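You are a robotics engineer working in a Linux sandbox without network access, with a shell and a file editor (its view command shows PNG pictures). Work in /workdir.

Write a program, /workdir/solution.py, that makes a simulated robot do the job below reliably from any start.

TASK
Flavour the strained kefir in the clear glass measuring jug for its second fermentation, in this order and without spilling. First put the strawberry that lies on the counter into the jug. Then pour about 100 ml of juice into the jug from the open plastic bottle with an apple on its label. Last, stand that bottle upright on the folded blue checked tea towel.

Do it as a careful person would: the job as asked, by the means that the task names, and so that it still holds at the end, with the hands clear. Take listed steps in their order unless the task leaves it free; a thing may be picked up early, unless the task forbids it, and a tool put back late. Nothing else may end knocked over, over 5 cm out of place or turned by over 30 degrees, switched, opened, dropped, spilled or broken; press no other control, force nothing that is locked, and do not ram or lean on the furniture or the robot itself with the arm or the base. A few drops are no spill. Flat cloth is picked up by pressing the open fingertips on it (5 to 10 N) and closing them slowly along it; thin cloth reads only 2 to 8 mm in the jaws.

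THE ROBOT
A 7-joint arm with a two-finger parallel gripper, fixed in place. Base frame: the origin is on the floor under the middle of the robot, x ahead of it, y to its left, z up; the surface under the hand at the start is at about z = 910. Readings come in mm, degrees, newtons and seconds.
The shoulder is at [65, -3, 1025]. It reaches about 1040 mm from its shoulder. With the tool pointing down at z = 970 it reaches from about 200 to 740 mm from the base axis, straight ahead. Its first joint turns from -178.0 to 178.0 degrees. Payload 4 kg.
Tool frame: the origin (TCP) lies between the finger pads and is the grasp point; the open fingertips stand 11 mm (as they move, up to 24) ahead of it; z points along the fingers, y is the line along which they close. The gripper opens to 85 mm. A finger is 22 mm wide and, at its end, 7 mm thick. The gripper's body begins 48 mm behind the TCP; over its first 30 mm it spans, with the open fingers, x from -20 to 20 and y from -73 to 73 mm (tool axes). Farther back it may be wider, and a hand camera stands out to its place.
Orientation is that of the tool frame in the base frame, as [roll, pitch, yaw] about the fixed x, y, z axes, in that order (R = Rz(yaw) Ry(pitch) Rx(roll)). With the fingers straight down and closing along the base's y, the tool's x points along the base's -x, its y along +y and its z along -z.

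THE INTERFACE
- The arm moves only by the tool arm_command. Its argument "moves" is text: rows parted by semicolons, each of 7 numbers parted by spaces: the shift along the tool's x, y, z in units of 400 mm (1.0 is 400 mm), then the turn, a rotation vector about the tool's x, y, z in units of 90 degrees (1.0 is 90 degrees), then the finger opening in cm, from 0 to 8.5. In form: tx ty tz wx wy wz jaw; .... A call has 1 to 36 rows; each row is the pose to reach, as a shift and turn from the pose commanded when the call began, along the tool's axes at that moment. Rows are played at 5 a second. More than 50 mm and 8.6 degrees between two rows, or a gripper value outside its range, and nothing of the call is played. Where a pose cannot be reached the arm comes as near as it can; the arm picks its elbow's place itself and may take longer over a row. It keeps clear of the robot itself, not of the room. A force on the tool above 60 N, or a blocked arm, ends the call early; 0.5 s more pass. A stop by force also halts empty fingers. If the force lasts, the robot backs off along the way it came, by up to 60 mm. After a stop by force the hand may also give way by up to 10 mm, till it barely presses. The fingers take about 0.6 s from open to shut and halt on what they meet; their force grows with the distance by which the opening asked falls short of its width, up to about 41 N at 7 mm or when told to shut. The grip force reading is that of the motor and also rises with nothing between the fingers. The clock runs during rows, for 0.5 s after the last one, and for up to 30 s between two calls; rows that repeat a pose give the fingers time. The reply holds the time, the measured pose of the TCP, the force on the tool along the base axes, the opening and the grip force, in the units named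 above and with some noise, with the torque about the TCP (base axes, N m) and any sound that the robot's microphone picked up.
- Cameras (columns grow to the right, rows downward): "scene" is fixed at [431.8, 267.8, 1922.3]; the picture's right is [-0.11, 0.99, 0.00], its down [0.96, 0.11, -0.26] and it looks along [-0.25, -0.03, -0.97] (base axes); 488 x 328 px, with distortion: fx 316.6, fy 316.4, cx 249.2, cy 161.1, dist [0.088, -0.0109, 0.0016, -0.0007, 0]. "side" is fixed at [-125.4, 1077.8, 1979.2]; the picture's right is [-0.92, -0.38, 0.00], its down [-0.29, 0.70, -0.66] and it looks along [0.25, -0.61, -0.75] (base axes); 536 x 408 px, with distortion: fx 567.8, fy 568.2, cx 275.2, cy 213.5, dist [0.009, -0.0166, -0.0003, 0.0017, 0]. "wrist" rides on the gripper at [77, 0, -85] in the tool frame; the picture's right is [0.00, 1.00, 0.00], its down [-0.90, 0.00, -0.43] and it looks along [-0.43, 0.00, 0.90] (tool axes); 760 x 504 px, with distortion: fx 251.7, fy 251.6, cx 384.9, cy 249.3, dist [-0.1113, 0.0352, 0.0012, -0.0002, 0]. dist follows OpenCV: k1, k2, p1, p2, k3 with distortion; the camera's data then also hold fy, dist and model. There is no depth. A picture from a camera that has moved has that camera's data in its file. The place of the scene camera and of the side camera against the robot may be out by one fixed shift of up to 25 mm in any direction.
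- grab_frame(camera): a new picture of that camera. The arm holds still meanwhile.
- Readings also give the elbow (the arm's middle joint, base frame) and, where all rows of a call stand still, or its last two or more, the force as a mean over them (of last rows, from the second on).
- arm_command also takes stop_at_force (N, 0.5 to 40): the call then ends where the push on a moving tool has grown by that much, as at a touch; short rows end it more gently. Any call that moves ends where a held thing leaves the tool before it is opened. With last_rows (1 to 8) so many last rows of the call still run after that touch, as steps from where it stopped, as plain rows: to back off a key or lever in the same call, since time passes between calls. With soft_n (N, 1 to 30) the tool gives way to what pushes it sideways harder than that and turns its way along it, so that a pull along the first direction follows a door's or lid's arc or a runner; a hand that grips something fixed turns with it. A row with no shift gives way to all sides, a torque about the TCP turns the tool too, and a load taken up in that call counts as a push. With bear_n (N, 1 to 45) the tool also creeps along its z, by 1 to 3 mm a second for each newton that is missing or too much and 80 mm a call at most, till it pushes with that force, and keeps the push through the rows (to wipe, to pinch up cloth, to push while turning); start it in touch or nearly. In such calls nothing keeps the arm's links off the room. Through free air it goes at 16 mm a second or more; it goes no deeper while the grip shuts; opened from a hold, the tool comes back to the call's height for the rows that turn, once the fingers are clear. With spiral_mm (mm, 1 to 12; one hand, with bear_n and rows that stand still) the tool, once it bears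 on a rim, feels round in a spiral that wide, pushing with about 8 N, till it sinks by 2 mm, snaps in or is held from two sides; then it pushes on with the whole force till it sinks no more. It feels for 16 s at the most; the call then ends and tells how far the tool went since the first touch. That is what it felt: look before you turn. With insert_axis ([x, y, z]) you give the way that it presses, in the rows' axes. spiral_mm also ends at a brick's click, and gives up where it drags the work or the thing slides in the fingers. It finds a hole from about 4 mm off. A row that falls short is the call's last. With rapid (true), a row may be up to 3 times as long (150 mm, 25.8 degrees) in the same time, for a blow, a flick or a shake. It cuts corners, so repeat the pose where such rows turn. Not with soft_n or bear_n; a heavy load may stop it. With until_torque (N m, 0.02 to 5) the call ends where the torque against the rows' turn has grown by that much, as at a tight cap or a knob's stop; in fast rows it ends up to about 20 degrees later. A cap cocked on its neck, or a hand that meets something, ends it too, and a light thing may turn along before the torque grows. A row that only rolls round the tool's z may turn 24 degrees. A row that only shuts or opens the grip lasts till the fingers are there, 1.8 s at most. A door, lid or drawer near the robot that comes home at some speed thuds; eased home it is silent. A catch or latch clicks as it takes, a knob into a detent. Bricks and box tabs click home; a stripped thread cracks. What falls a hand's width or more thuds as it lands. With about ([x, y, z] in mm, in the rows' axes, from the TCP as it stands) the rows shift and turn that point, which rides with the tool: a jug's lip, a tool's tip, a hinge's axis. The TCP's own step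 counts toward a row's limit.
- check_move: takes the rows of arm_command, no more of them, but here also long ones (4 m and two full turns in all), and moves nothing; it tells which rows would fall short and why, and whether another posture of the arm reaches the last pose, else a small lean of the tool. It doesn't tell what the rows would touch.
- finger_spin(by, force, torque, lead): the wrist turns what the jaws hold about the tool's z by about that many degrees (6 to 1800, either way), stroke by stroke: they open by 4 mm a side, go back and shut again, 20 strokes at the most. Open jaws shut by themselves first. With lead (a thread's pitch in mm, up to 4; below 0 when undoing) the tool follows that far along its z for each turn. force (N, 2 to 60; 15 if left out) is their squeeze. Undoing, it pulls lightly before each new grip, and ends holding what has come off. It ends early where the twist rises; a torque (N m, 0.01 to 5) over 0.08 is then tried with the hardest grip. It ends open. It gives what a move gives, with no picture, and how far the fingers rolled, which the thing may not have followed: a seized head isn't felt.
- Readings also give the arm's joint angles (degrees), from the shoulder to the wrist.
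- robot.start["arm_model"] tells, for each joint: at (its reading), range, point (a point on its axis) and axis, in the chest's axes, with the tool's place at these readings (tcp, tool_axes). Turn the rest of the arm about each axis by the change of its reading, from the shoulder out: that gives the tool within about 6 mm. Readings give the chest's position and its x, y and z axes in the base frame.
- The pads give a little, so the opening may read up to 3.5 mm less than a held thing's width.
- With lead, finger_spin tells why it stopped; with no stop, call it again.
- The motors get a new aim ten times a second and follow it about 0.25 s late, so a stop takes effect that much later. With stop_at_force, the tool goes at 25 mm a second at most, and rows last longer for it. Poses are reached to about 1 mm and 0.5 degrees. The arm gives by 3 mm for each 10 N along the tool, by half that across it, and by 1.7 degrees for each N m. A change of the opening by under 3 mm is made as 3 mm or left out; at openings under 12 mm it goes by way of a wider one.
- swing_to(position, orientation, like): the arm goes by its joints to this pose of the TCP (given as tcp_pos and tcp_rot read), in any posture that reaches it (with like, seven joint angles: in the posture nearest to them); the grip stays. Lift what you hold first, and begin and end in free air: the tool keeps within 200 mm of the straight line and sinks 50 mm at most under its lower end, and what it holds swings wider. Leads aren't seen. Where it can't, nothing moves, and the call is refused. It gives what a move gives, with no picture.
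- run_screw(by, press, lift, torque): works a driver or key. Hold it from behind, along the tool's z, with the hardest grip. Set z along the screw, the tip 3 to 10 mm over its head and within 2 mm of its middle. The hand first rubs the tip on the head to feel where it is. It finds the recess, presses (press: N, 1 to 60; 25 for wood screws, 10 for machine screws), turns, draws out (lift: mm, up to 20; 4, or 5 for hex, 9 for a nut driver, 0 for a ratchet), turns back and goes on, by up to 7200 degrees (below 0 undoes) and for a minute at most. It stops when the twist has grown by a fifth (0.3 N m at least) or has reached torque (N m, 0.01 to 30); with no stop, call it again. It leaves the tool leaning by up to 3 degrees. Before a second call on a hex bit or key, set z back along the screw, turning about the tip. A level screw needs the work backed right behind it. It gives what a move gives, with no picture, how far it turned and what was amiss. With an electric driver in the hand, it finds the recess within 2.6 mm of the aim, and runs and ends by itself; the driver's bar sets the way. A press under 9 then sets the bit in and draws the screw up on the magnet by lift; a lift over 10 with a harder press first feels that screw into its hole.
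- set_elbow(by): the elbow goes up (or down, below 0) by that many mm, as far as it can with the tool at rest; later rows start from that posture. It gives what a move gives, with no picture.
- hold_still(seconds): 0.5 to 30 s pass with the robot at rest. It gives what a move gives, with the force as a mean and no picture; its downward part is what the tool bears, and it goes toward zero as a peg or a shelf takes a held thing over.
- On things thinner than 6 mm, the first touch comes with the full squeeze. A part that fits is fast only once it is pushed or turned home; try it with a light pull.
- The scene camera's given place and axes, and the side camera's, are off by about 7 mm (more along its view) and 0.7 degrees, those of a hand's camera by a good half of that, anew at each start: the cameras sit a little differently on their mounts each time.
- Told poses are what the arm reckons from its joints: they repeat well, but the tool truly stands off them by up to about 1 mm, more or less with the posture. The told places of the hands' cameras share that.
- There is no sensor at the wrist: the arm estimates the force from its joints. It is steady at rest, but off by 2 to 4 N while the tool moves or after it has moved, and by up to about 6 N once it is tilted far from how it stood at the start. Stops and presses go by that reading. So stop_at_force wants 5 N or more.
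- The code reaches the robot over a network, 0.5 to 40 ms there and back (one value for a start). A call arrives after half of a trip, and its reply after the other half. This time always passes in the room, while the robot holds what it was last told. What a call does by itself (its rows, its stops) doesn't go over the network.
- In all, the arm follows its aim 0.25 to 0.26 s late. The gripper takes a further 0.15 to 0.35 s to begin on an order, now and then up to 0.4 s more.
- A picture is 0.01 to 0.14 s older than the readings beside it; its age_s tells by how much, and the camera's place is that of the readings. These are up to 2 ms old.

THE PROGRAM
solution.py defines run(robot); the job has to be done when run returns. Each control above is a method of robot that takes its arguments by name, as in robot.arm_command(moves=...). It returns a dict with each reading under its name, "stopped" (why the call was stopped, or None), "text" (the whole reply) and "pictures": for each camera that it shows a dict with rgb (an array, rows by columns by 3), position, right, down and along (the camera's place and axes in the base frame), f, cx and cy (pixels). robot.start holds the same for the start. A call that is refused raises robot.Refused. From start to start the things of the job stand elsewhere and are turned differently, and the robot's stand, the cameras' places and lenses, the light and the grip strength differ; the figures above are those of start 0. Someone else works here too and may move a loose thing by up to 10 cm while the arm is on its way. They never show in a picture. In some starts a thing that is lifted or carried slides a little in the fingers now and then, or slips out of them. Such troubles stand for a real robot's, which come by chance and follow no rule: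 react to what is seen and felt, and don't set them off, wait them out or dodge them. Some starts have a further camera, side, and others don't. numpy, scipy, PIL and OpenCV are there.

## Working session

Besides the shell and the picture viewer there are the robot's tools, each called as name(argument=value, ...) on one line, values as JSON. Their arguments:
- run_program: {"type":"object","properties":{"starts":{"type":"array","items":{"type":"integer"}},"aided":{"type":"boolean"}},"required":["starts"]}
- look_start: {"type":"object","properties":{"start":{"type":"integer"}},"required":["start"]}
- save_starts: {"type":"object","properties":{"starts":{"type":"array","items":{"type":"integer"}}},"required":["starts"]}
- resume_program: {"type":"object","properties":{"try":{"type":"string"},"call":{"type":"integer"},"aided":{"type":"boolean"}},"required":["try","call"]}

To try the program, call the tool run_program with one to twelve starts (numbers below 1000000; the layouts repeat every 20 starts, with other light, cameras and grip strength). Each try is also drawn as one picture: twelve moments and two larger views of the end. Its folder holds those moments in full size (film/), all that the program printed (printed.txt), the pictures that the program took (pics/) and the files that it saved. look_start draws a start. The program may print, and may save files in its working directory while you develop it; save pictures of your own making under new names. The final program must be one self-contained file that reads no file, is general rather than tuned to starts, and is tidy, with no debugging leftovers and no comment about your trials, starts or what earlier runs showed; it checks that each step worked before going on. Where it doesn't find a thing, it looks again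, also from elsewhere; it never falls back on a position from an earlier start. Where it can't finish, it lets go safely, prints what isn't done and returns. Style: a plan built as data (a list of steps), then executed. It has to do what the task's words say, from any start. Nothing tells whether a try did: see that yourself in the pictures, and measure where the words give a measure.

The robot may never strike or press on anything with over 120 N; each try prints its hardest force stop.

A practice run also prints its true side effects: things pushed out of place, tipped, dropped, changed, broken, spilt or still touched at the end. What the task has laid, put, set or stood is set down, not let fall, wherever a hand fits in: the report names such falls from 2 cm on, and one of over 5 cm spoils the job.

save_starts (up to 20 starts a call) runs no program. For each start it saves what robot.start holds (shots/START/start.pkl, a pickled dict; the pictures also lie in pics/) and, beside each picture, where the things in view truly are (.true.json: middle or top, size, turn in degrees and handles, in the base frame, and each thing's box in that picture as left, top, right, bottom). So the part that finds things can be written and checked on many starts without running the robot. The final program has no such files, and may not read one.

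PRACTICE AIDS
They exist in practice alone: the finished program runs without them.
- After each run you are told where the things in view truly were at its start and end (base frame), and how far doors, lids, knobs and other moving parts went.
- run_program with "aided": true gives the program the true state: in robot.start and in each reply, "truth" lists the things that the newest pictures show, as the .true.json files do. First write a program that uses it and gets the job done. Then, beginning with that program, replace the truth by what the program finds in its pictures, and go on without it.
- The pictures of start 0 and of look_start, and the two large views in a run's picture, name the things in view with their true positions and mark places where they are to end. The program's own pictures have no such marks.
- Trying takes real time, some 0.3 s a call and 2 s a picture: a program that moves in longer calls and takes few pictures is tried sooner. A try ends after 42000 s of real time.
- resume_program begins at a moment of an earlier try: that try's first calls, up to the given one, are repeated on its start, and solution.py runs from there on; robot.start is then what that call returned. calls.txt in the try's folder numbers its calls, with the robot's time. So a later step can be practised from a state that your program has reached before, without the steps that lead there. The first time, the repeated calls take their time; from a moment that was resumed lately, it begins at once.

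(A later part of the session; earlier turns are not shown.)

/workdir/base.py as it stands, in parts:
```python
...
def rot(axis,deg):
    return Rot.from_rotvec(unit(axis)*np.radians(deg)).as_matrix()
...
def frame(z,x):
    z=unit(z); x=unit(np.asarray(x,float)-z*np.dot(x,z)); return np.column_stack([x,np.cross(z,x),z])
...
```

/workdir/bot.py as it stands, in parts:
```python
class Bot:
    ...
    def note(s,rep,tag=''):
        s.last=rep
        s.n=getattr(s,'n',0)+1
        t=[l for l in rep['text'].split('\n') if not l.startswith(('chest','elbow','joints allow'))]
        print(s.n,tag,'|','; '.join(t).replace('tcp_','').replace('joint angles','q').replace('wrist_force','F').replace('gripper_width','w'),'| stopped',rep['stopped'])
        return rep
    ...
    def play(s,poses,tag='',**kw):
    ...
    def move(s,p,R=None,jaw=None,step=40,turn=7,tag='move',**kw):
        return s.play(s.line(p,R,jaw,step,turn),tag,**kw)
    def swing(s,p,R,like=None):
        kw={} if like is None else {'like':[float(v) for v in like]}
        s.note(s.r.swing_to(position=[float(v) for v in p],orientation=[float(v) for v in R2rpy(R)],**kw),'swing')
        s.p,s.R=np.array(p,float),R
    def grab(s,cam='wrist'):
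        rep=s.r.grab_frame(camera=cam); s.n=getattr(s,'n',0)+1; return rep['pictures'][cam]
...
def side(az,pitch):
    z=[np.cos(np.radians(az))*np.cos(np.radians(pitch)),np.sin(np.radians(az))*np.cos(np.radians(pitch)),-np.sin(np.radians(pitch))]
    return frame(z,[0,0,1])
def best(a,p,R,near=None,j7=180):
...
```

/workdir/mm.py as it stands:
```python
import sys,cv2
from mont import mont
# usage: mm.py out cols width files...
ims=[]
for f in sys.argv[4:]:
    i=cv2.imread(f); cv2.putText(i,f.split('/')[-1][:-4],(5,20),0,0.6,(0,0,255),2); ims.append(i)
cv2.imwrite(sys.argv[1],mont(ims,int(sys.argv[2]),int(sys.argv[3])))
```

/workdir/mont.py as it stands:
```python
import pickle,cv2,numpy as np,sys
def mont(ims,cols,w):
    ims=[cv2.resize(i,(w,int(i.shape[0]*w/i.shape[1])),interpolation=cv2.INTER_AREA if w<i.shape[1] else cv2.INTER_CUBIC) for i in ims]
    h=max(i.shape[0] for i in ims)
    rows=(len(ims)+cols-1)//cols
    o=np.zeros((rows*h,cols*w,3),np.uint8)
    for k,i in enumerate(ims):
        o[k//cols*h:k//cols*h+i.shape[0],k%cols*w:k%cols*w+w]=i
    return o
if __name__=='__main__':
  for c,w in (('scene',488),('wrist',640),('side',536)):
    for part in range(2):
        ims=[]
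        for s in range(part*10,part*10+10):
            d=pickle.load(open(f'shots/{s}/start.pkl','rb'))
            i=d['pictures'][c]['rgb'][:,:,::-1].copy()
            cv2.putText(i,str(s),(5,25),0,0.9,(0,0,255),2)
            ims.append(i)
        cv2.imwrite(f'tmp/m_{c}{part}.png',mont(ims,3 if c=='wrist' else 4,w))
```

```bash
cd /workdir; cut -c1-330 runs/004_start9/printed.txt | head -22
```

```text
like [-17.31455273  17.03383825   6.40100212 120.57116283  75.6557603
 -79.57766332 -41.48169293]
1 swing | clock: 10.3; pos: [573.8, 105.4, 1195.0]; rot: [151.5, -90.0, 77.4]; F: [1.0, 1.3, -0.8]; moment: [-0.05, 0.47, -0.16]; w: 85.2; grip_force: 0.1; q: [-16.7, 16.9, 7.3, 120.6, 75.7, -79.7, -41.6] | stopped None
2 move | clock: 11.6; pos: [574.0, 105.6, 1034.9]; rot: [-103.1, -90.0, -28.0]; F: [2.4, 0.5, -1.4]; moment: [0.1, 0.29, 0.09]; w: 85.2; grip_force: 0.0; q: [-18.7, 40.8, 5.1, 128.2, 71.2, -89.6, -11.5] | stopped None
3 move | clock: 13.7; pos: [645.9, 189.3, 1034.7]; rot: [-40.7, -90.0, -90.3]; F: [2.0, 0.6, 0.1]; moment: [-0.14, 0.29, 0.1]; w: 85.2; grip_force: 0.0; q: [-7.5, 42.9, -1.0, 118.7, 57.3, -79.1, -15.0] | stopped None
4 hold | clock: 15.2; pos: [645.8, 189.3, 1034.7]; rot: [-44.7, -90.0, -86.4]; F: [1.8, 0.4, 0.5]; mean force: [1.76, 0.39, 0.52]; moment: [-0.16, 0.31, 0.07]; w: 85.2; grip_force: 0.1; q: [-7.5, 42.8, -1.0, 118.7, 57.3, -79.1, -15.0] | stopped None
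5 move | clock: 17.1; pos: [645.7, 188.8, 1035.0]; rot: [-90.1, -90.0, -41.0]; F: [1.5, -0.8, 0.7]; mean force: [1.66, 0.07, 0.85]; moment: [-0.19, 0.4, 0.13]; w: 67.5; grip_force: 19.1; q: [-7.5, 42.9, -1.0, 118.7, 57.3, -79.2, -15.0] | stopped None
6 move | clock: 19.8; pos: [646.2, 188.8, 1145.3]; rot: [45.4, -90.0, -176.6]; F: [2.0, 0.9, -7.0]; moment: [0.0, 0.34, -0.08]; w: 67.5; grip_force: 20.7; q: [-7.7, 28.0, -1.1, 115.2, 61.5, -69.9, -31.4] | stopped None
8 hold | clock: 21.3; pos: [646.3, 188.8, 1144.6]; rot: [-167.6, -90.0, 36.5]; F: [2.0, 0.9, -7.1]; mean force: [2.05, 0.86, -7.11]; moment: [0.0, 0.33, -0.08]; w: 68.1; grip_force: 20.3; q: [-7.7, 28.1, -1.1, 115.2, 61.5, -70.0, -31.4] | stopped None
9 move | clock: 23.4; pos: [552.5, 304.2, 1143.6]; rot: [170.5, -90.0, 68.4]; F: [2.1, 0.6, -7.8]; moment: [0.03, 0.22, 0.09]; w: 68.1; grip_force: 20.2; q: [0.8, 23.9, -7.5, 124.2, 56.9, -68.3, -24.6] | stopped None
10  | clock: 27.4; pos: [623.4, 265.2, 1066.8]; rot: [82.8, -30.3, 154.3]; F: [2.1, 2.1, -1.1]; moment: [0.26, 0.61, -0.1]; w: 67.5; grip_force: 21.4; q: [2.2, 44.5, 4.1, 113.6, 60.1, -87.8, 38.9]; stops so far: 1; stopped in row 15: the arm was blocked (hand on something outside); the commanded pose is now the measured one | st
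13 hold | clock: 29.0; pos: [623.3, 265.1, 1066.4]; rot: [82.9, -30.4, 154.2]; F: [2.1, 1.5, 1.1]; mean force: [2.04, 1.56, 0.64]; moment: [0.15, 0.51, -0.25]; w: 67.5; grip_force: 22.0; q: [2.3, 44.4, 4.1, 113.6, 60.0, -87.8, 38.9]; stops so far: 1 | stopped None
14 th 61 | clock: 30.4; pos: [622.1, 264.6, 1066.1]; rot: [82.7, -28.9, 154.1]; F: [1.3, 0.1, 2.1]; moment: [0.01, 0.53, -0.29]; w: 67.5; grip_force: 21.9; q: [2.6, 44.6, 4.6, 113.9, 59.8, -88.4, 40.5]; stops so far: 2; stopped in row 2: the arm was blocked (hand on something outside); the commanded pose is now the measured one 
15 hold | clock: 31.9; pos: [622.0, 264.6, 1066.1]; rot: [82.8, -28.9, 154.1]; F: [1.0, -0.2, 2.9]; mean force: [1.1, -0.17, 2.54]; moment: [0.03, 0.57, -0.19]; w: 67.5; grip_force: 21.5; q: [2.6, 44.6, 4.7, 113.9, 59.8, -88.4, 40.5]; stops so far: 2 | stopped None
16 hold | clock: 33.4; pos: [622.0, 264.6, 1066.1]; rot: [82.8, -28.9, 154.1]; F: [1.1, -0.2, 2.8]; mean force: [1.07, -0.22, 2.81]; moment: [0.03, 0.56, -0.19]; w: 67.5; grip_force: 21.8; q: [2.6, 44.6, 4.7, 113.9, 59.8, -88.4, 40.5]; stops so far: 2 | stopped None
17 th 62 | clock: 34.8; pos: [622.1, 265.4, 1066.2]; rot: [83.3, -28.2, 153.7]; F: [1.5, 0.4, 2.4]; moment: [0.24, 0.59, 0.06]; w: 67.5; grip_force: 21.8; q: [3.2, 44.2, 5.3, 114.0, 59.7, -88.1, 40.8]; stops so far: 3; stopped in row 2: the arm was blocked (hand on something outside); the commanded pose is now the measured one |
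18 hold | clock: 36.3; pos: [622.0, 265.4, 1066.2]; rot: [83.4, -28.2, 153.6]; F: [1.6, 0.3, 2.3]; mean force: [1.56, 0.36, 2.18]; moment: [0.24, 0.59, 0.06]; w: 67.5; grip_force: 21.6; q: [3.2, 44.2, 5.3, 114.1, 59.6, -88.1, 40.8]; stops so far: 3 | stopped None
19 hold | clock: 37.8; pos: [622.0, 265.4, 1066.2]; rot: [83.4, -28.2, 153.6]; F: [1.5, 0.4, 2.2]; mean force: [1.54, 0.37, 2.21]; moment: [0.24, 0.59, 0.06]; w: 67.5; grip_force: 21.8; q: [3.2, 44.2, 5.3, 114.1, 59.6, -88.1, 40.8]; stops so far: 3 | stopped None
22 th 63 | clock: 39.2; pos: [621.8, 265.6, 1066.3]; rot: [83.5, -27.4, 153.6]; F: [1.3, 1.9, 0.6]; moment: [0.4, 0.59, -0.14]; w: 67.5; grip_force: 20.9; q: [3.5, 44.1, 5.8, 114.0, 59.8, -88.2, 41.3]; stops so far: 4; stopped in row 2: the arm was blocked (hand on something outside); the commanded pose is now the measured one |
23 hold | clock: 40.7; pos: [621.7, 265.6, 1066.4]; rot: [83.6, -27.5, 153.5]; F: [1.1, 1.0, 1.3]; mean force: [1.12, 0.98, 1.35]; moment: [0.42, 0.64, -0.11]; w: 67.5; grip_force: 21.0; q: [3.5, 44.0, 5.8, 114.1, 59.7, -88.1, 41.2]; stops so far: 4 | stopped None
24 hold | clock: 42.2; pos: [621.7, 265.6, 1066.4]; rot: [83.6, -27.5, 153.5]; F: [1.1, 1.0, 1.4]; mean force: [1.12, 0.99, 1.33]; moment: [0.42, 0.63, -0.12]; w: 67.5; grip_force: 21.6; q: [3.5, 44.0, 5.8, 114.1, 59.7, -88.1, 41.2]; stops so far: 4 | stopped None
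25 th 64 | clock: 43.6; pos: [621.8, 266.1, 1066.5]; rot: [84.3, -26.6, 153.4]; F: [1.3, 0.2, 2.1]; moment: [0.32, 0.59, -0.17]; w: 67.5; grip_force: 21.2; q: [3.9, 43.6, 6.4, 113.8, 60.2, -87.7, 41.3]; stops so far: 5; stopped in row 2: the arm was blocked (hand on something outside); the commanded pose is now the measured one 
```

View /workdir/runs/004_start9/film.png

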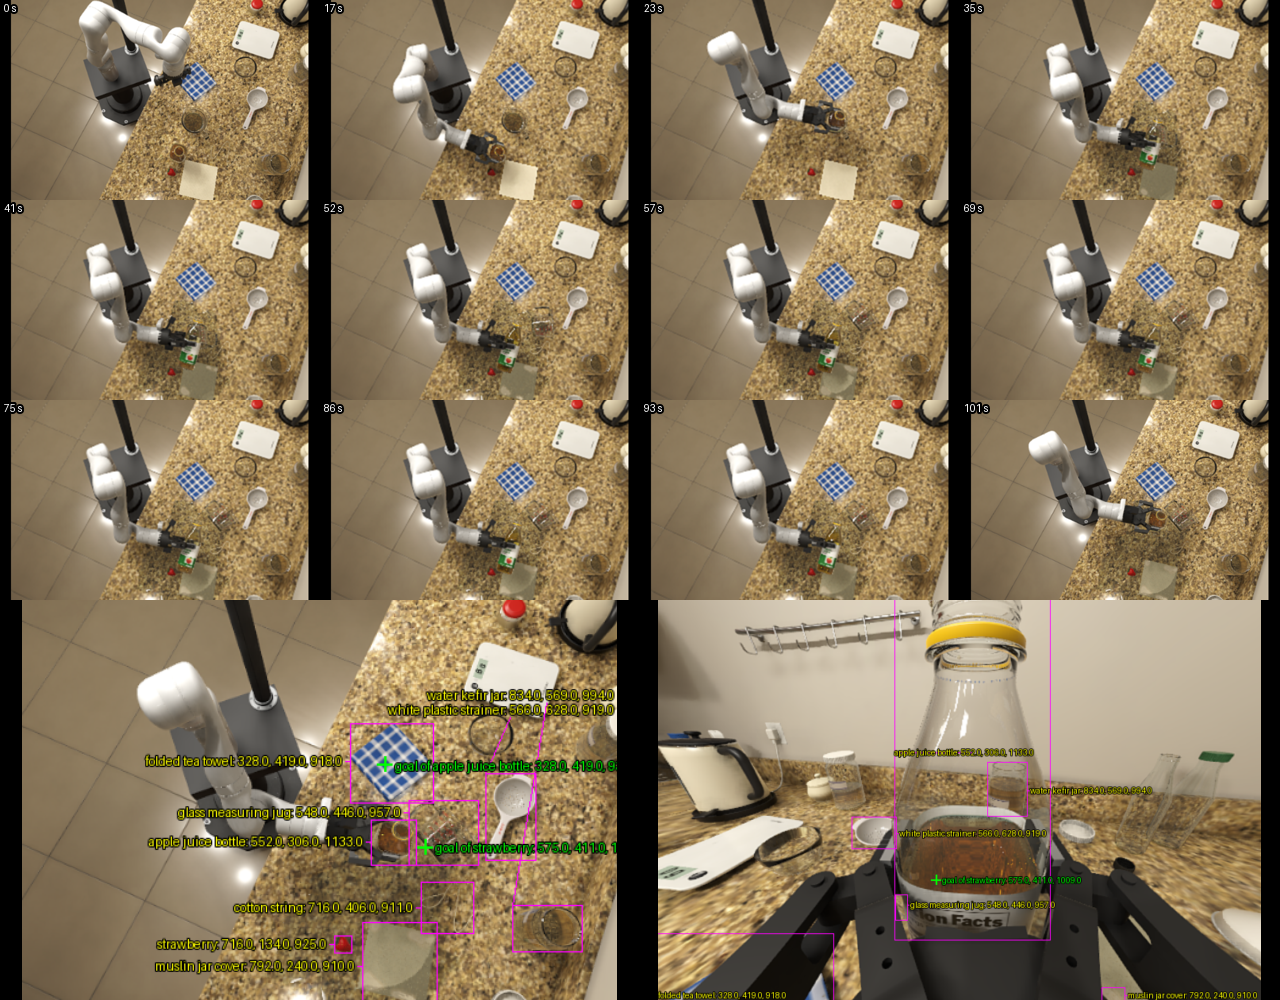

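```bash
cd /workdir; cat > exp3.py <<'E'
def bottle_pts():
    P=[]
    for z in np.r_[np.arange(0,233,8.),233]:
        r=np.interp(z,[0,150,208,212,222,224,233],[37,37,16,21,21,17,17])
        for a,c in ((1,0),(-1,0),(0,1),(0,-1),(.9,.9),(-.9,.9),(.9,-.9),(-.9,-.9)):
            P.append([z,a*r,c*r])
    return np.array(P)
def hand_pts():
    P=[]
    for z,y,x in ((15,50,12),(0,52,12),(-20,58,14),(-35,70,18),(-48,74,20),(-78,74,20),(-95,60,40),(-130,45,45)):
        P+=[[a*x,c*y,z] for a in (-1,1) for c in (-1,-.5,0,.5,1)]
    P+=[[x,y,z] for x in (60,100) for y in (-25,25) for z in (-70,-110)]
    P+=[[x,y,z] for x in (40,85) for y in (-48,48) for z in (-140,-190)]
    return np.array(P,float)
def run(robot):
    b=Bot(robot)
    T={t['name']:t for t in robot.start['truth']}
    bo=np.array(T['apple juice bottle']['centre']); J=T['glass measuring jug']; ju=np.array(J['centre'])
    hd=np.array([np.cos(np.radians(J['yaw'])),np.sin(np.radians(J['yaw'])),0])
    ju=ju-16*hd
    az=T['apple juice bottle']['yaw']
    def go(p,R):
        q=best(b.arm,p,R,np.array(b.last['joint angles']),60); print('like',q); b.swing(p,R,q)
    H=125
    R=side(az,0); g=np.array([bo[0],bo[1],910.+H])
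    go(g-R[:,2]*110+[0,0,160],R)
    b.move(g-R[:,2]*110,R)
    b.move(g,R,step=15); b.note(robot.hold_still(seconds=1),'hold')
    b.move(g,R,jaw=62)
    b.move(g+[0,0,125],step=10); b.grab()
    b.note(robot.hold_still(seconds=1),'hold')
    R=side(az+5,0)
    left=np.cross([0,0,1],R[:,2])
    pts=np.vstack([bottle_pts()-[H,0,0],hand_pts()])
    def pose(th):
        Rt=rot(R[:,2],-th)@R
        lipdir=rot(R[:,2],-th)@left
        lip=np.array([ju[0],ju[1],910])-left*(10+max(0,50-th)*2)
        p=lip-Rt[:,0]*(233-H)-lipdir*14
        W=p+pts@Rt.T
        d=W[:,:2]-ju[:2]; al=d@hd[:2]; ac=d@[-hd[1],hd[0]]
        over=(np.hypot(*d.T)<75)|((al>-85)&(al<122)&(abs(ac)<28))
        need=np.where(over,910+96+14,910+35)-W[:,2]
        return p+[0,0,need.max()],Rt,b.jaw
    print([(t,round(pose(t)[0][2]+(233-H)*np.cos(np.radians(t))-14*np.sin(np.radians(t))-910)) for t in range(0,90,5)])
    p,R0,_=pose(0)
    b.move([p[0],p[1],b.p[2]],R0,step=20)
    b.move(p,R0,step=20)
    if b.play([pose(t) for t in range(3,61,3)])['stopped']: return
    b.grab(); b.grab('side')
    b.note(robot.hold_still(seconds=1),'hold')
    for th in range(61,77):
        if b.play([pose(th-.5),pose(th)],'th %d'%th)['stopped']: return
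        b.note(robot.hold_still(seconds=1),'hold'); b.note(robot.hold_still(seconds=1),'hold')
        if th%2==0: b.grab(); b.grab('side')
    b.play([pose(t) for t in range(72,-1,-3)]); b.note(robot.hold_still(seconds=2),'hold'); b.grab(); b.grab('side')
E
cat base.py bot.py exp3.py > solution.py
```

```text
(no output)
```

run_program(starts=[9], aided=true)

```text
start 9: the program ran to its end; ended at 101 s after 82 calls; force stops 0; side effects: juice is still touched; picture: runs/005_start9/film.png
truly, at the start (base frame, mm): strawberry middle [716.0, 134.0, 925.0], turned -141.0 degrees; glass measuring jug middle [546.0, 322.0, 958.0], turned 15.0 degrees; apple juice bottle middle [646.0, 189.0, 1026.0], turned 49.0 degrees; folded tea towel middle [328.0, 419.0, 918.0], turned 108.0 degrees
truly, at the end (base frame, mm): strawberry middle [716.0, 134.0, 925.0], turned -141.0 degrees; glass measuring jug middle [546.0, 322.0, 958.0], turned 15.0 degrees; apple juice bottle middle [631.0, 246.0, 1061.0], turned 54.0 degrees; folded tea towel middle [328.0, 419.0, 918.0], turned 108.0 degrees; muslin jar cover middle [792.0, 240.0, 910.0], its own corners [[681.0, 217.0, 910.0], [815.0, 130.0, 910.0], [903.0, 264.0, 910.0], [768.0, 351.0, 910.0]], 100% lying open; cotton string middle [719.0, 402.0, 911.0]; black bottle cap middle [944.0, 308.0, 918.0], turned -45.0 degrees; lid middle [849.0, 0.0, 917.0], turned -45.0 degrees; white plastic funnel middle [955.0, 134.0, 962.0], turned -45.0 degrees; water kefir jar middle [834.0, 569.0, 994.0], turned -74.0 degrees; glass bottle middle [1039.0, 332.0, 1023.0], turned -55.0 degrees; white jar lid middle [976.0, 438.0, 918.0], turned -25.0 degrees; white plastic strainer middle [566.0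, 628.0, 919.0], turned -45.0 degrees
09]; w: 68.1; grip_force: 21.4; q: [6.0, 42.0, 9.2, 119.2, 55.0, -84.1, 54.6] | stopped None
67 hold | clock: 83.8; pos: [625.3, 248.4, 1041.9]; rot: [89.8, -16.2, 144.2]; F: [1.5, 1.7, -8.0]; mean force: [1.49, 1.63, -7.97]; moment: [0.08, 0.61, -0.07]; w: 68.1; grip_force: 21.1; q: [6.0, 42.0, 9.2, 119.2, 55.0, -84.1, 54.6] | stopped None
68 hold | clock: 85.3; pos: [625.3, 248.4, 1041.9]; rot: [89.8, -16.2, 144.2]; F: [1.5, 1.6, -8.0]; mean force: [1.49, 1.61, -7.95]; moment: [0.09, 0.61, -0.06]; w: 68.1; grip_force: 21.6; q: [6.0, 42.0, 9.2, 119.2, 55.0, -84.1, 54.6] | stopped None
71 th 75 | clock: 86.3; pos: [626.5, 248.2, 1038.3]; rot: [89.9, -15.0, 144.3]; F: [1.1, 1.2, -6.8]; moment: [-0.06, 0.68, -0.06]; w: 68.1; grip_force: 21.2; q: [6.1, 42.6, 9.4, 119.0, 54.9, -84.4, 55.9] | stopped None
72 hold | clock: 87.8; pos: [626.6, 248.2, 1038.4]; rot: [89.9, -15.0, 144.2]; F: [1.1, 1.1, -6.8]; mean force: [1.07, 1.16, -6.83]; moment: [-0.04, 0.68, -0.06]; w: 68.1; grip_force: 21.2; q: [6.1, 42.5, 9.4, 119.0, 54.9, -84.4, 55.9] | stopped None
73 hold | clock: 89.3; pos: [626.6, 248.2, 1038.3]; rot: [89.9, -15.0, 144.2]; F: [1.1, 1.2, -6.8]; mean force: [1.08, 1.15, -6.83]; moment: [-0.05, 0.68, -0.06]; w: 68.1; grip_force: 22.1; q: [6.1, 42.5, 9.4, 119.0, 54.9, -84.4, 55.9] | stopped None
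74 th 76 | clock: 90.2; pos: [626.5, 248.2, 1039.0]; rot: [89.8, -14.2, 144.2]; F: [1.1, 0.2, -7.1]; moment: [0.1, 0.67, 0.05]; w: 68.1; grip_force: 21.7; q: [6.2, 42.5, 9.5, 119.0, 54.9, -84.4, 56.7] | stopped None
75 hold | clock: 91.7; pos: [626.6, 248.0, 1038.9]; rot: [89.9, -14.1, 144.2]; F: [1.1, 0.2, -7.2]; mean force: [1.16, 0.2, -7.16]; moment: [0.11, 0.65, 0.04]; w: 68.1; grip_force: 21.4; q: [6.2, 42.5, 9.5, 119.0, 54.9, -84.4, 56.7] | stopped None
76 hold | clock: 93.2; pos: [626.6, 248.0, 1038.9]; rot: [89.9, -14.1, 144.2]; F: [1.2, 0.2, -7.2]; mean force: [1.18, 0.21, -7.16]; moment: [0.12, 0.66, 0.06]; w: 68.1; grip_force: 21.3; q: [6.2, 42.5, 9.5, 119.0, 54.9, -84.4, 56.7] | stopped None
79  | clock: 98.9; pos: [630.5, 244.8, 1069.5]; rot: [123.1, -89.6, 110.7]; F: [1.6, 1.9, -7.1]; moment: [-0.07, 0.31, -0.14]; w: 68.1; grip_force: 20.3; q: [-3.1, 37.9, -3.1, 117.7, 57.6, -74.4, -19.0] | stopped None
80 hold | clock: 101.4; pos: [630.8, 244.9, 1069.6]; rot: [44.7, -89.8, -170.9]; F: [1.4, 1.2, -6.8]; mean force: [1.33, 1.25, -6.87]; moment: [-0.04, 0.31, -0.1]; w: 68.1; grip_force: 20.4; q: [-3.2, 38.3, -3.2, 117.7, 57.4, -75.0, -18.8] | stopped None
```

```bash
cd /workdir; R=runs/005_start9; grep '^\[' $R/printed.txt; grep -i -c sound $R/printed.txt; grep ' hold ' $R/printed.txt | sed -E 's/.*clock: ([0-9.]+).*rot: \[([^]]*)\].*mean force: \[([^]]*)\].*stopped.*/\1 | \2 | \3/' | tail -n 30; P=$R/pics; W=($(ls $P/*wrist.png)); S=($(ls $P/*side.png)); python3 mm.py tmp/a.png 3 640 ${W[1]} ${W[2]} ${W[6]} ${W[8]} ${W[9]} ${W[10]} ${W[11]} ${S[9]} ${S[10]}
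```

```text
[(0, 268), (5, 269), (10, 268), (15, 266), (20, 262), (25, 256), (30, 248), (35, 239), (40, 228), (45, 216), (50, 213), (55, 210), (60, 206), (65, 164), (70, 153), (75, 143), (80, 138), (85, 132)]
0
38.2 | 90.0, -27.9, 143.9 | 3.02, 1.24, -6.8
40.6 | 89.9, -27.1, 143.9 | 1.39, 1.28, -7.26
42.1 | 89.9, -27.1, 143.9 | 1.39, 1.29, -7.27
44.5 | 90.1, -26.2, 143.8 | 0.68, 1.14, -6.11
46.0 | 90.1, -26.2, 143.8 | 0.67, 1.14, -6.09
48.5 | 90.1, -25.3, 143.8 | 1.89, 1.12, -7.57
50.0 | 90.1, -25.3, 143.8 | 1.89, 1.15, -7.56
52.5 | 90.0, -23.9, 143.9 | 0.8, 1.27, -6.89
54.0 | 90.0, -23.9, 143.9 | 0.79, 1.27, -6.89
56.4 | 90.2, -23.3, 143.8 | 0.93, 1.34, -6.1
57.9 | 90.2, -23.3, 143.7 | 0.53, 1.43, -5.81
60.3 | 90.1, -22.0, 143.8 | 0.9, 1.35, -6.28
61.8 | 90.1, -22.0, 143.8 | 0.9, 1.35, -6.28
64.2 | 90.2, -21.0, 143.7 | 0.97, 1.65, -7.36
65.7 | 90.2, -21.0, 143.7 | 0.95, 1.65, -7.36
68.1 | 90.3, -20.1, 143.7 | 2.08, 2.01, -7.11
69.7 | 90.3, -20.1, 143.7 | 2.07, 2.02, -7.12
72.1 | 89.8, -19.3, 144.3 | 2.87, 1.44, -8.31
73.6 | 89.8, -19.3, 144.3 | 2.87, 1.43, -8.3
76.0 | 89.8, -18.2, 144.3 | 1.35, 1.16, -7.14
77.5 | 89.8, -18.2, 144.3 | 1.35, 1.17, -7.14
79.9 | 90.3, -17.2, 144.1 | 2.06, 1.69, -7.68
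81.4 | 90.3, -17.2, 144.1 | 2.06, 1.7, -7.66
83.8 | 89.8, -16.2, 144.2 | 1.49, 1.63, -7.97
85.3 | 89.8, -16.2, 144.2 | 1.49, 1.61, -7.95
87.8 | 89.9, -15.0, 144.2 | 1.07, 1.16, -6.83
89.3 | 89.9, -15.0, 144.2 | 1.08, 1.15, -6.83
91.7 | 89.9, -14.1, 144.2 | 1.16, 0.2, -7.16
93.2 | 89.9, -14.1, 144.2 | 1.18, 0.21, -7.16
101.4 | 44.7, -89.8, -170.9 | 1.33, 1.25, -6.87
```

View /workdir/tmp/a.png

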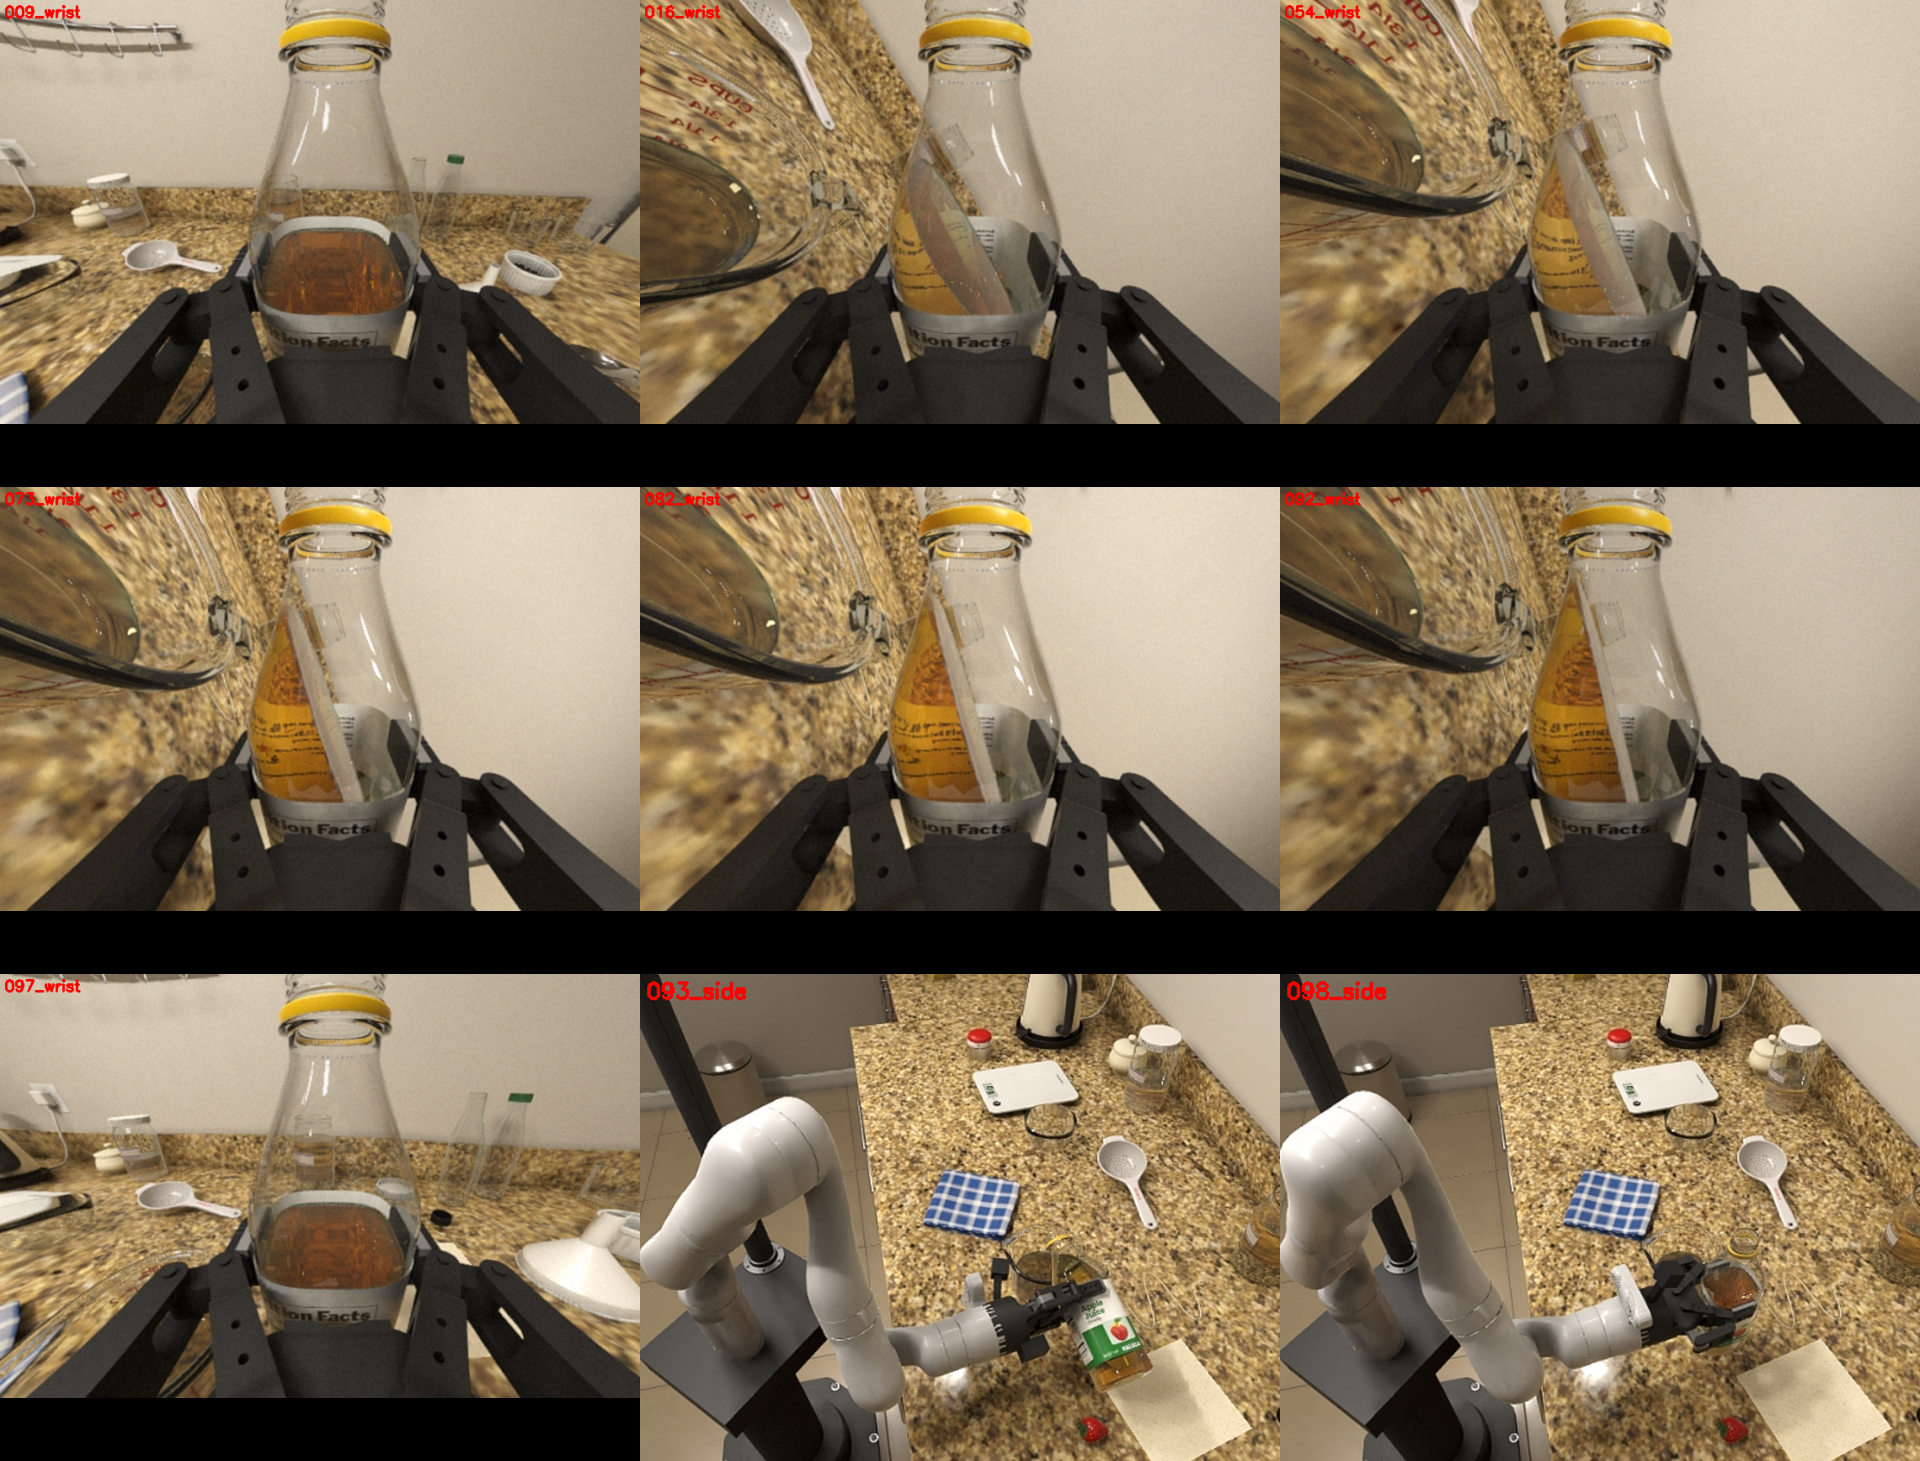

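```bash
cd /workdir; python3 - <<'E'
s=open('exp3.py').read()
i=s.index("    if b.play([pose(t) for t in range(3,61,3)])")
s=s[:i]+'''    if b.play([pose(t) for t in range(4,77,3)])['stopped']: return
    for th in range(77,86):
        if b.play([pose(th)],'th %d'%th)['stopped']: return
        b.grab()
        for k in range(6): b.note(robot.hold_still(seconds=.5),'hold')
        b.grab()
    b.play([pose(t) for t in range(81,-1,-3)]); b.note(robot.hold_still(seconds=2),'hold'); b.grab(); b.grab('side')
'''
open('exp4.py','w').write(s)
E
cat base.py bot.py exp4.py > solution.py
```

```text
(no output)
```

run_program(starts=[9], aided=true)

```text
start 9: the program ran to its end; ended at 99 s after 96 calls; force stops 0; side effects: juice is still touched; picture: runs/006_start9/film.png
truly, at the start (base frame, mm): strawberry middle [716.0, 134.0, 925.0], turned -141.0 degrees; glass measuring jug middle [546.0, 322.0, 958.0], turned 15.0 degrees; apple juice bottle middle [646.0, 189.0, 1026.0], turned 49.0 degrees; folded tea towel middle [328.0, 419.0, 918.0], turned 108.0 degrees
truly, at the end (base frame, mm): strawberry middle [716.0, 134.0, 925.0], turned -141.0 degrees; glass measuring jug middle [546.0, 322.0, 958.0], turned 15.0 degrees; apple juice bottle middle [631.0, 245.0, 1061.0], turned 54.0 degrees; folded tea towel middle [328.0, 419.0, 918.0], turned 108.0 degrees; muslin jar cover middle [792.0, 240.0, 910.0], its own corners [[681.0, 217.0, 910.0], [815.0, 130.0, 910.0], [903.0, 264.0, 910.0], [768.0, 351.0, 910.0]], 100% lying open; cotton string middle [719.0, 402.0, 911.0]; black bottle cap middle [944.0, 308.0, 918.0], turned -45.0 degrees; lid middle [849.0, 0.0, 917.0], turned -45.0 degrees; white plastic funnel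 middle [955.0, 134.0, 962.0], turned -45.0 degrees; water kefir jar middle [834.0, 569.0, 994.0], turned -74.0 degrees; glass bottle middle [1039.0, 332.0, 1023.0], turned -55.0 degrees; white jar lid middle [976.0, 438.0, 918.0], turned -25.0 degrees; white plastic strainer middle [566.0, 628.0, 919.0], turned -45.0 degrees
: [7.6, 41.4, 11.3, 119.1, 54.4, -84.3, 63.4] | stopped None
82 hold | clock: 83.8; pos: [627.4, 248.1, 1045.9]; rot: [90.1, -6.0, 143.8]; F: [1.0, 2.0, -6.2]; mean force: [1.04, 2.05, -6.24]; moment: [0.09, 0.4, -0.21]; w: 68.1; grip_force: 21.3; q: [7.6, 41.4, 11.3, 119.1, 54.4, -84.2, 63.4] | stopped None
84 th 85 | clock: 84.5; pos: [626.6, 248.3, 1046.3]; rot: [90.1, -5.1, 143.7]; F: [2.6, 1.1, -4.8]; moment: [-0.07, 0.51, 0.12]; w: 68.1; grip_force: 21.6; q: [7.8, 41.2, 11.4, 119.3, 54.3, -84.3, 64.3] | stopped None
86 hold | clock: 85.5; pos: [626.5, 248.5, 1046.5]; rot: [90.2, -5.0, 143.8]; F: [2.1, 1.1, -4.2]; mean force: [2.17, 1.09, -4.3]; moment: [-0.12, 0.52, 0.03]; w: 68.1; grip_force: 21.0; q: [7.8, 41.2, 11.5, 119.3, 54.4, -84.2, 64.3] | stopped None
87 hold | clock: 86.5; pos: [626.5, 248.5, 1046.4]; rot: [90.2, -5.0, 143.8]; F: [2.1, 1.1, -4.2]; mean force: [2.12, 1.11, -4.22]; moment: [-0.13, 0.51, 0.05]; w: 68.1; grip_force: 21.0; q: [7.8, 41.2, 11.5, 119.3, 54.4, -84.2, 64.3] | stopped None
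88 hold | clock: 87.5; pos: [626.5, 248.5, 1046.5]; rot: [90.2, -5.0, 143.8]; F: [2.1, 1.1, -4.2]; mean force: [2.12, 1.12, -4.16]; moment: [-0.12, 0.51, 0.03]; w: 68.1; grip_force: 21.4; q: [7.8, 41.2, 11.5, 119.3, 54.4, -84.2, 64.3] | stopped None
89 hold | clock: 88.5; pos: [626.5, 248.5, 1046.5]; rot: [90.2, -5.0, 143.8]; F: [2.1, 1.1, -4.1]; mean force: [2.12, 1.11, -4.12]; moment: [-0.12, 0.51, 0.04]; w: 68.1; grip_force: 21.5; q: [7.8, 41.2, 11.5, 119.3, 54.4, -84.2, 64.3] | stopped None
90 hold | clock: 89.6; pos: [626.5, 248.5, 1046.5]; rot: [90.2, -5.0, 143.8]; F: [2.1, 1.1, -4.0]; mean force: [2.12, 1.12, -4.08]; moment: [-0.12, 0.52, 0.05]; w: 68.1; grip_force: 20.5; q: [7.8, 41.2, 11.5, 119.3, 54.4, -84.2, 64.3] | stopped None
91 hold | clock: 90.6; pos: [626.5, 248.5, 1046.5]; rot: [90.2, -5.0, 143.8]; F: [2.2, 1.1, -4.1]; mean force: [2.13, 1.12, -4.07]; moment: [-0.13, 0.51, 0.04]; w: 68.1; grip_force: 20.9; q: [7.8, 41.2, 11.5, 119.3, 54.4, -84.2, 64.3] | stopped None
93  | clock: 96.7; pos: [631.4, 244.8, 1070.0]; rot: [108.6, -89.8, 125.3]; F: [1.8, 1.1, -3.5]; moment: [-0.14, 0.55, -0.01]; w: 68.1; grip_force: 20.4; q: [-3.4, 38.1, -3.4, 117.4, 57.7, -74.4, -19.1] | stopped None
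94 hold | clock: 99.2; pos: [631.2, 244.9, 1070.1]; rot: [108.7, -89.7, 125.2]; F: [1.7, 1.2, -3.6]; mean force: [1.67, 1.21, -3.63]; moment: [-0.13, 0.56, -0.02]; w: 68.1; grip_force: 20.7; q: [-3.3, 38.0, -3.3, 117.5, 57.7, -74.4, -19.1] | stopped None
```

```bash
cd /workdir; R=runs/006_start9; grep -i -c sound $R/printed.txt; python3 - <<'E'
import re
for l in open('/workdir/runs/006_start9/printed.txt'):
    if ' th ' in l: print('\n',re.search(r'th \d+',l)[0],re.search(r'rot: \[[^]]*\]',l)[0],end=' ')
    elif ' hold ' in l: print(re.search(r'mean force: \[[^]]*, ([^],]*)\]',l)[1],end=' ')
E
P=$R/pics; W=($(ls $P/*wrist.png)); echo ${#W[@]}; python3 mm.py tmp/a.png 3 640 ${W[3]} ${W[4]} ${W[5]} ${W[6]} ${W[7]} ${W[8]} ${W[10]} ${W[18]} ${W[20]}
```

```text
0
0.73 -6.62 
 th 77 rot: [89.9, -12.9, 143.9] -5.21 -5.19 -5.2 -5.2 -5.21 -5.21 
 th 78 rot: [90.0, -11.9, 143.9] -7.48 -7.49 -7.49 -7.49 -7.49 -7.48 
 th 79 rot: [89.9, -10.9, 143.9] -6.81 -6.8 -6.79 -6.79 -6.77 -6.75 
 th 80 rot: [90.2, -10.3, 143.8] -6.78 -6.74 -6.71 -6.69 -6.69 -6.69 
 th 81 rot: [90.1, -9.2, 143.8] -7.17 -7.09 -7.03 -6.98 -6.95 -6.91 
 th 82 rot: [90.2, -7.9, 143.8] -6.15 -6.08 -6.01 -5.95 -5.91 -5.86 
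 th 83 rot: [89.9, -7.3, 143.8] -6.01 -5.95 -5.89 -5.86 -5.83 -5.81 
 th 84 rot: [90.1, -6.0, 143.8] -6.52 -6.45 -6.38 -6.32 -6.28 -6.24 
 th 85 rot: [90.1, -5.1, 143.7] -4.3 -4.22 -4.16 -4.12 -4.08 -4.07 -3.63 21
```

View /workdir/tmp/a.png

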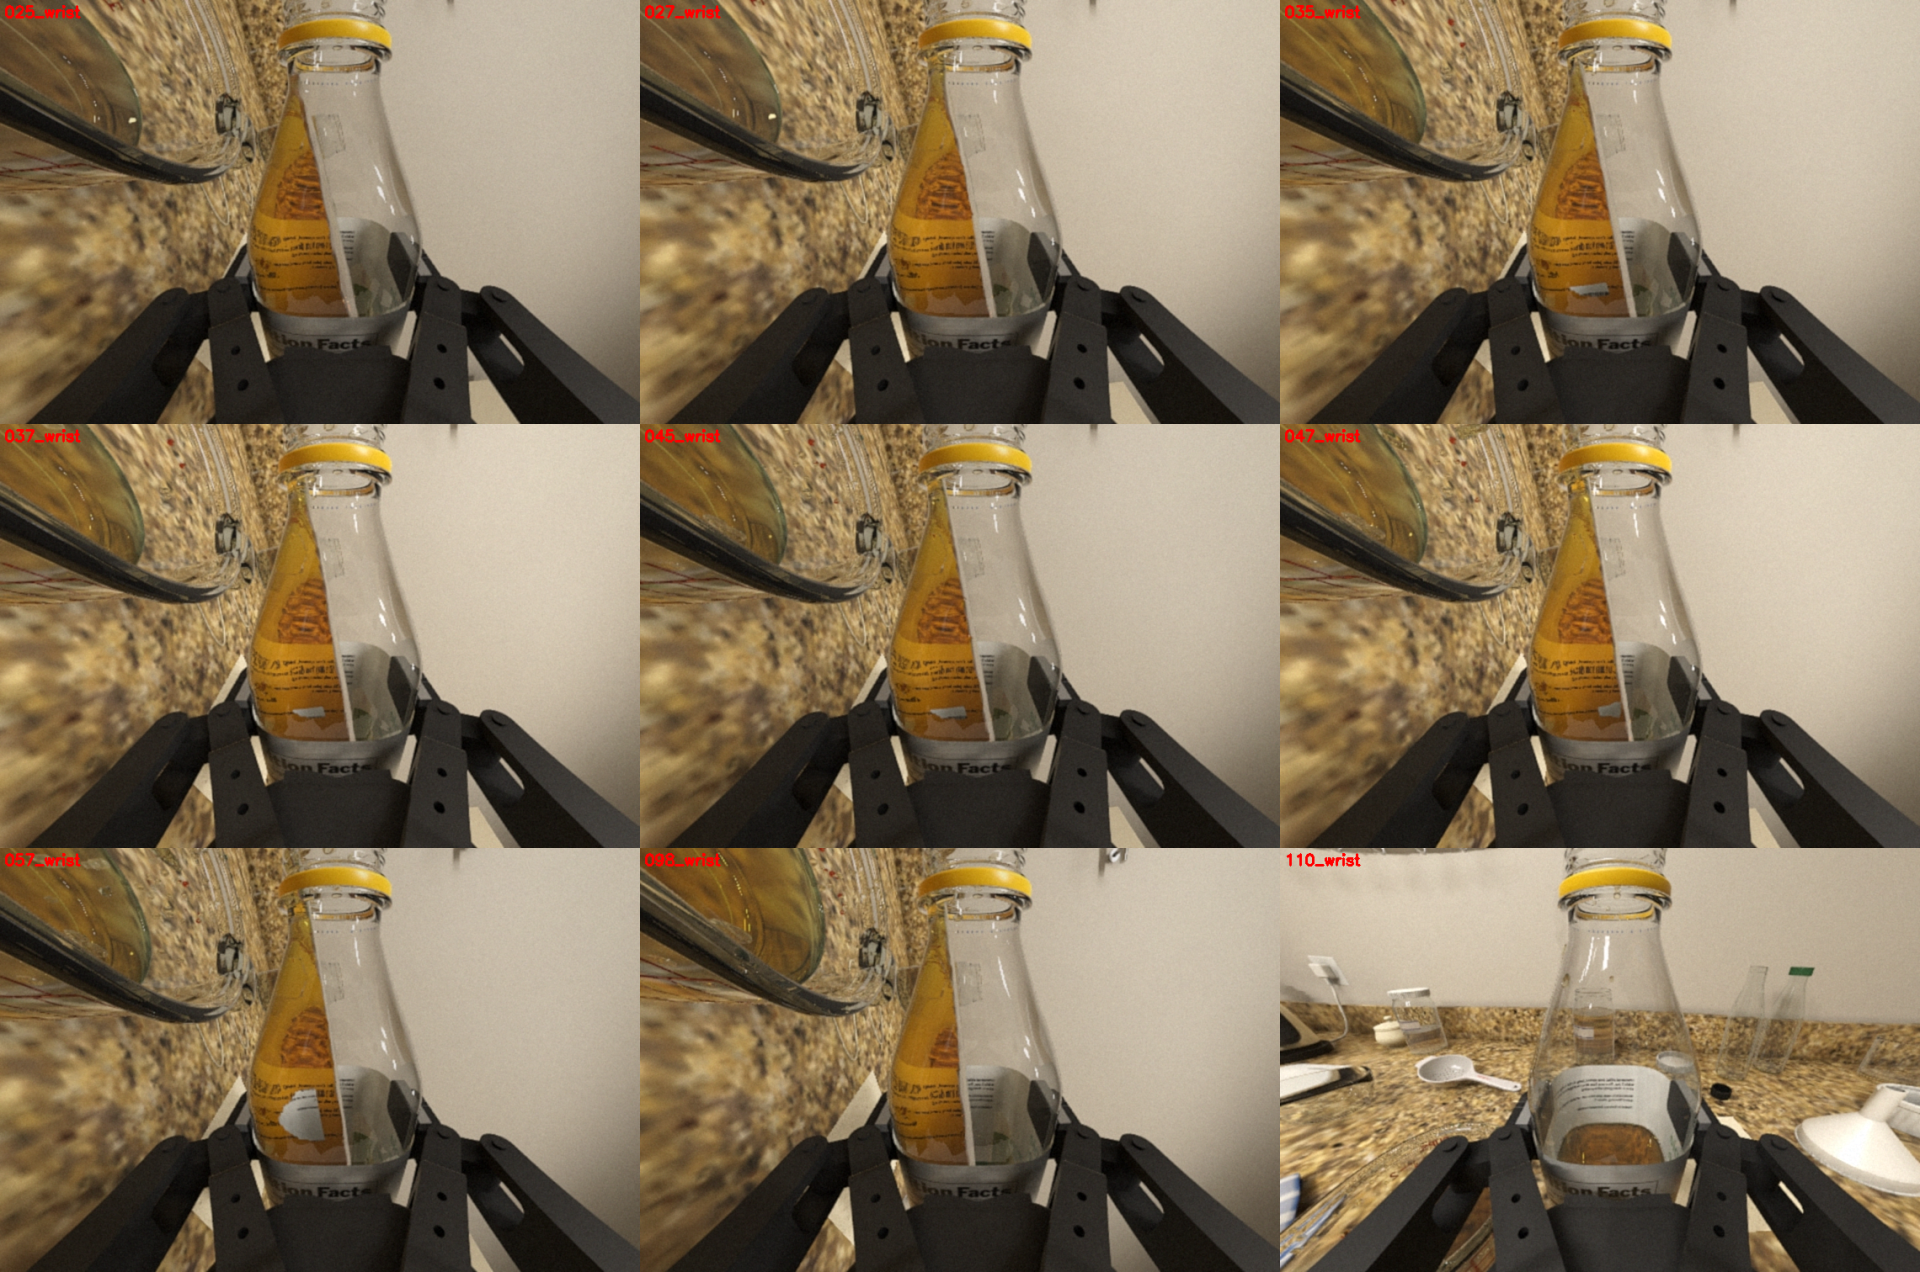

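```bash
cd /workdir
cat > exp5.py <<'E'
def run(robot):
    b=Bot(robot)
    T={t['name']:t for t in robot.start['truth']}
    st=np.array(T['strawberry']['centre']); J=T['glass measuring jug']; ju=np.array(J['centre'])
    hd=np.array([np.cos(np.radians(J['yaw'])),np.sin(np.radians(J['yaw'])),0]); ju=ju-16*hd
    def go(p,R):
        q=best(b.arm,p,R,np.array(b.last['joint angles'])); print('like',q); b.swing(p,R,q)
    c=robot.start['pictures']['side']; al=np.array(c['along']); dn=np.array(c['down']); rt=np.array(c['right'])
    p=np.array(c['position'])+al*620+dn*110
    go(p,frame(dn,rt)); b.grab('side'); print('POSE',b.last['tcp_pos'],b.last['tcp_rot'])
    go(p,frame(dn,-al)); b.grab('side'); print('POSE',b.last['tcp_pos'],b.last['tcp_rot'])
    b.move(p,jaw=34); b.grab('side'); b.move(p,jaw=68); b.grab('side'); b.move(p,jaw=85)
    y=np.radians(T['strawberry']['yaw'])
    R=frame([0,0,-1],[-np.cos(y),-np.sin(y),0])
    go(np.array([st[0],st[1],1180]),R)
    b.move([st[0],st[1],1030],jaw=60); b.grab()
    b.move([st[0],st[1],970]); b.grab()
    g=np.array([st[0],st[1],934.])
    b.move(g,step=10); b.grab()
    for w in (42,38,35,32):
        b.move(g,jaw=w,tag='jaw %d'%w); b.note(robot.hold_still(seconds=.5),'hold')
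        if b.last['grip_force']>3: break
    b.grab()
    b.move([st[0],st[1],1100],step=25); b.grab()
    R=frame([0,0,-1],[-np.sin(np.radians(J['yaw'])),np.cos(np.radians(J['yaw'])),0])
    b.move([ju[0],ju[1],1100],R); b.grab()
    b.move([ju[0],ju[1],1000],R,step=25); b.grab()
    b.move([ju[0],ju[1],945],R,step=10,stop_at_force=6); b.grab(); b.grab('side')
    b.move(b.p+[0,0,3]); b.move(b.p,jaw=b.jaw+9); b.note(robot.hold_still(seconds=1),'hold')
    b.move([ju[0],ju[1],1100],R,step=20); b.grab(); b.grab('side')
E
cat base.py bot.py exp5.py > solution.py
```

```text
(no output)
```

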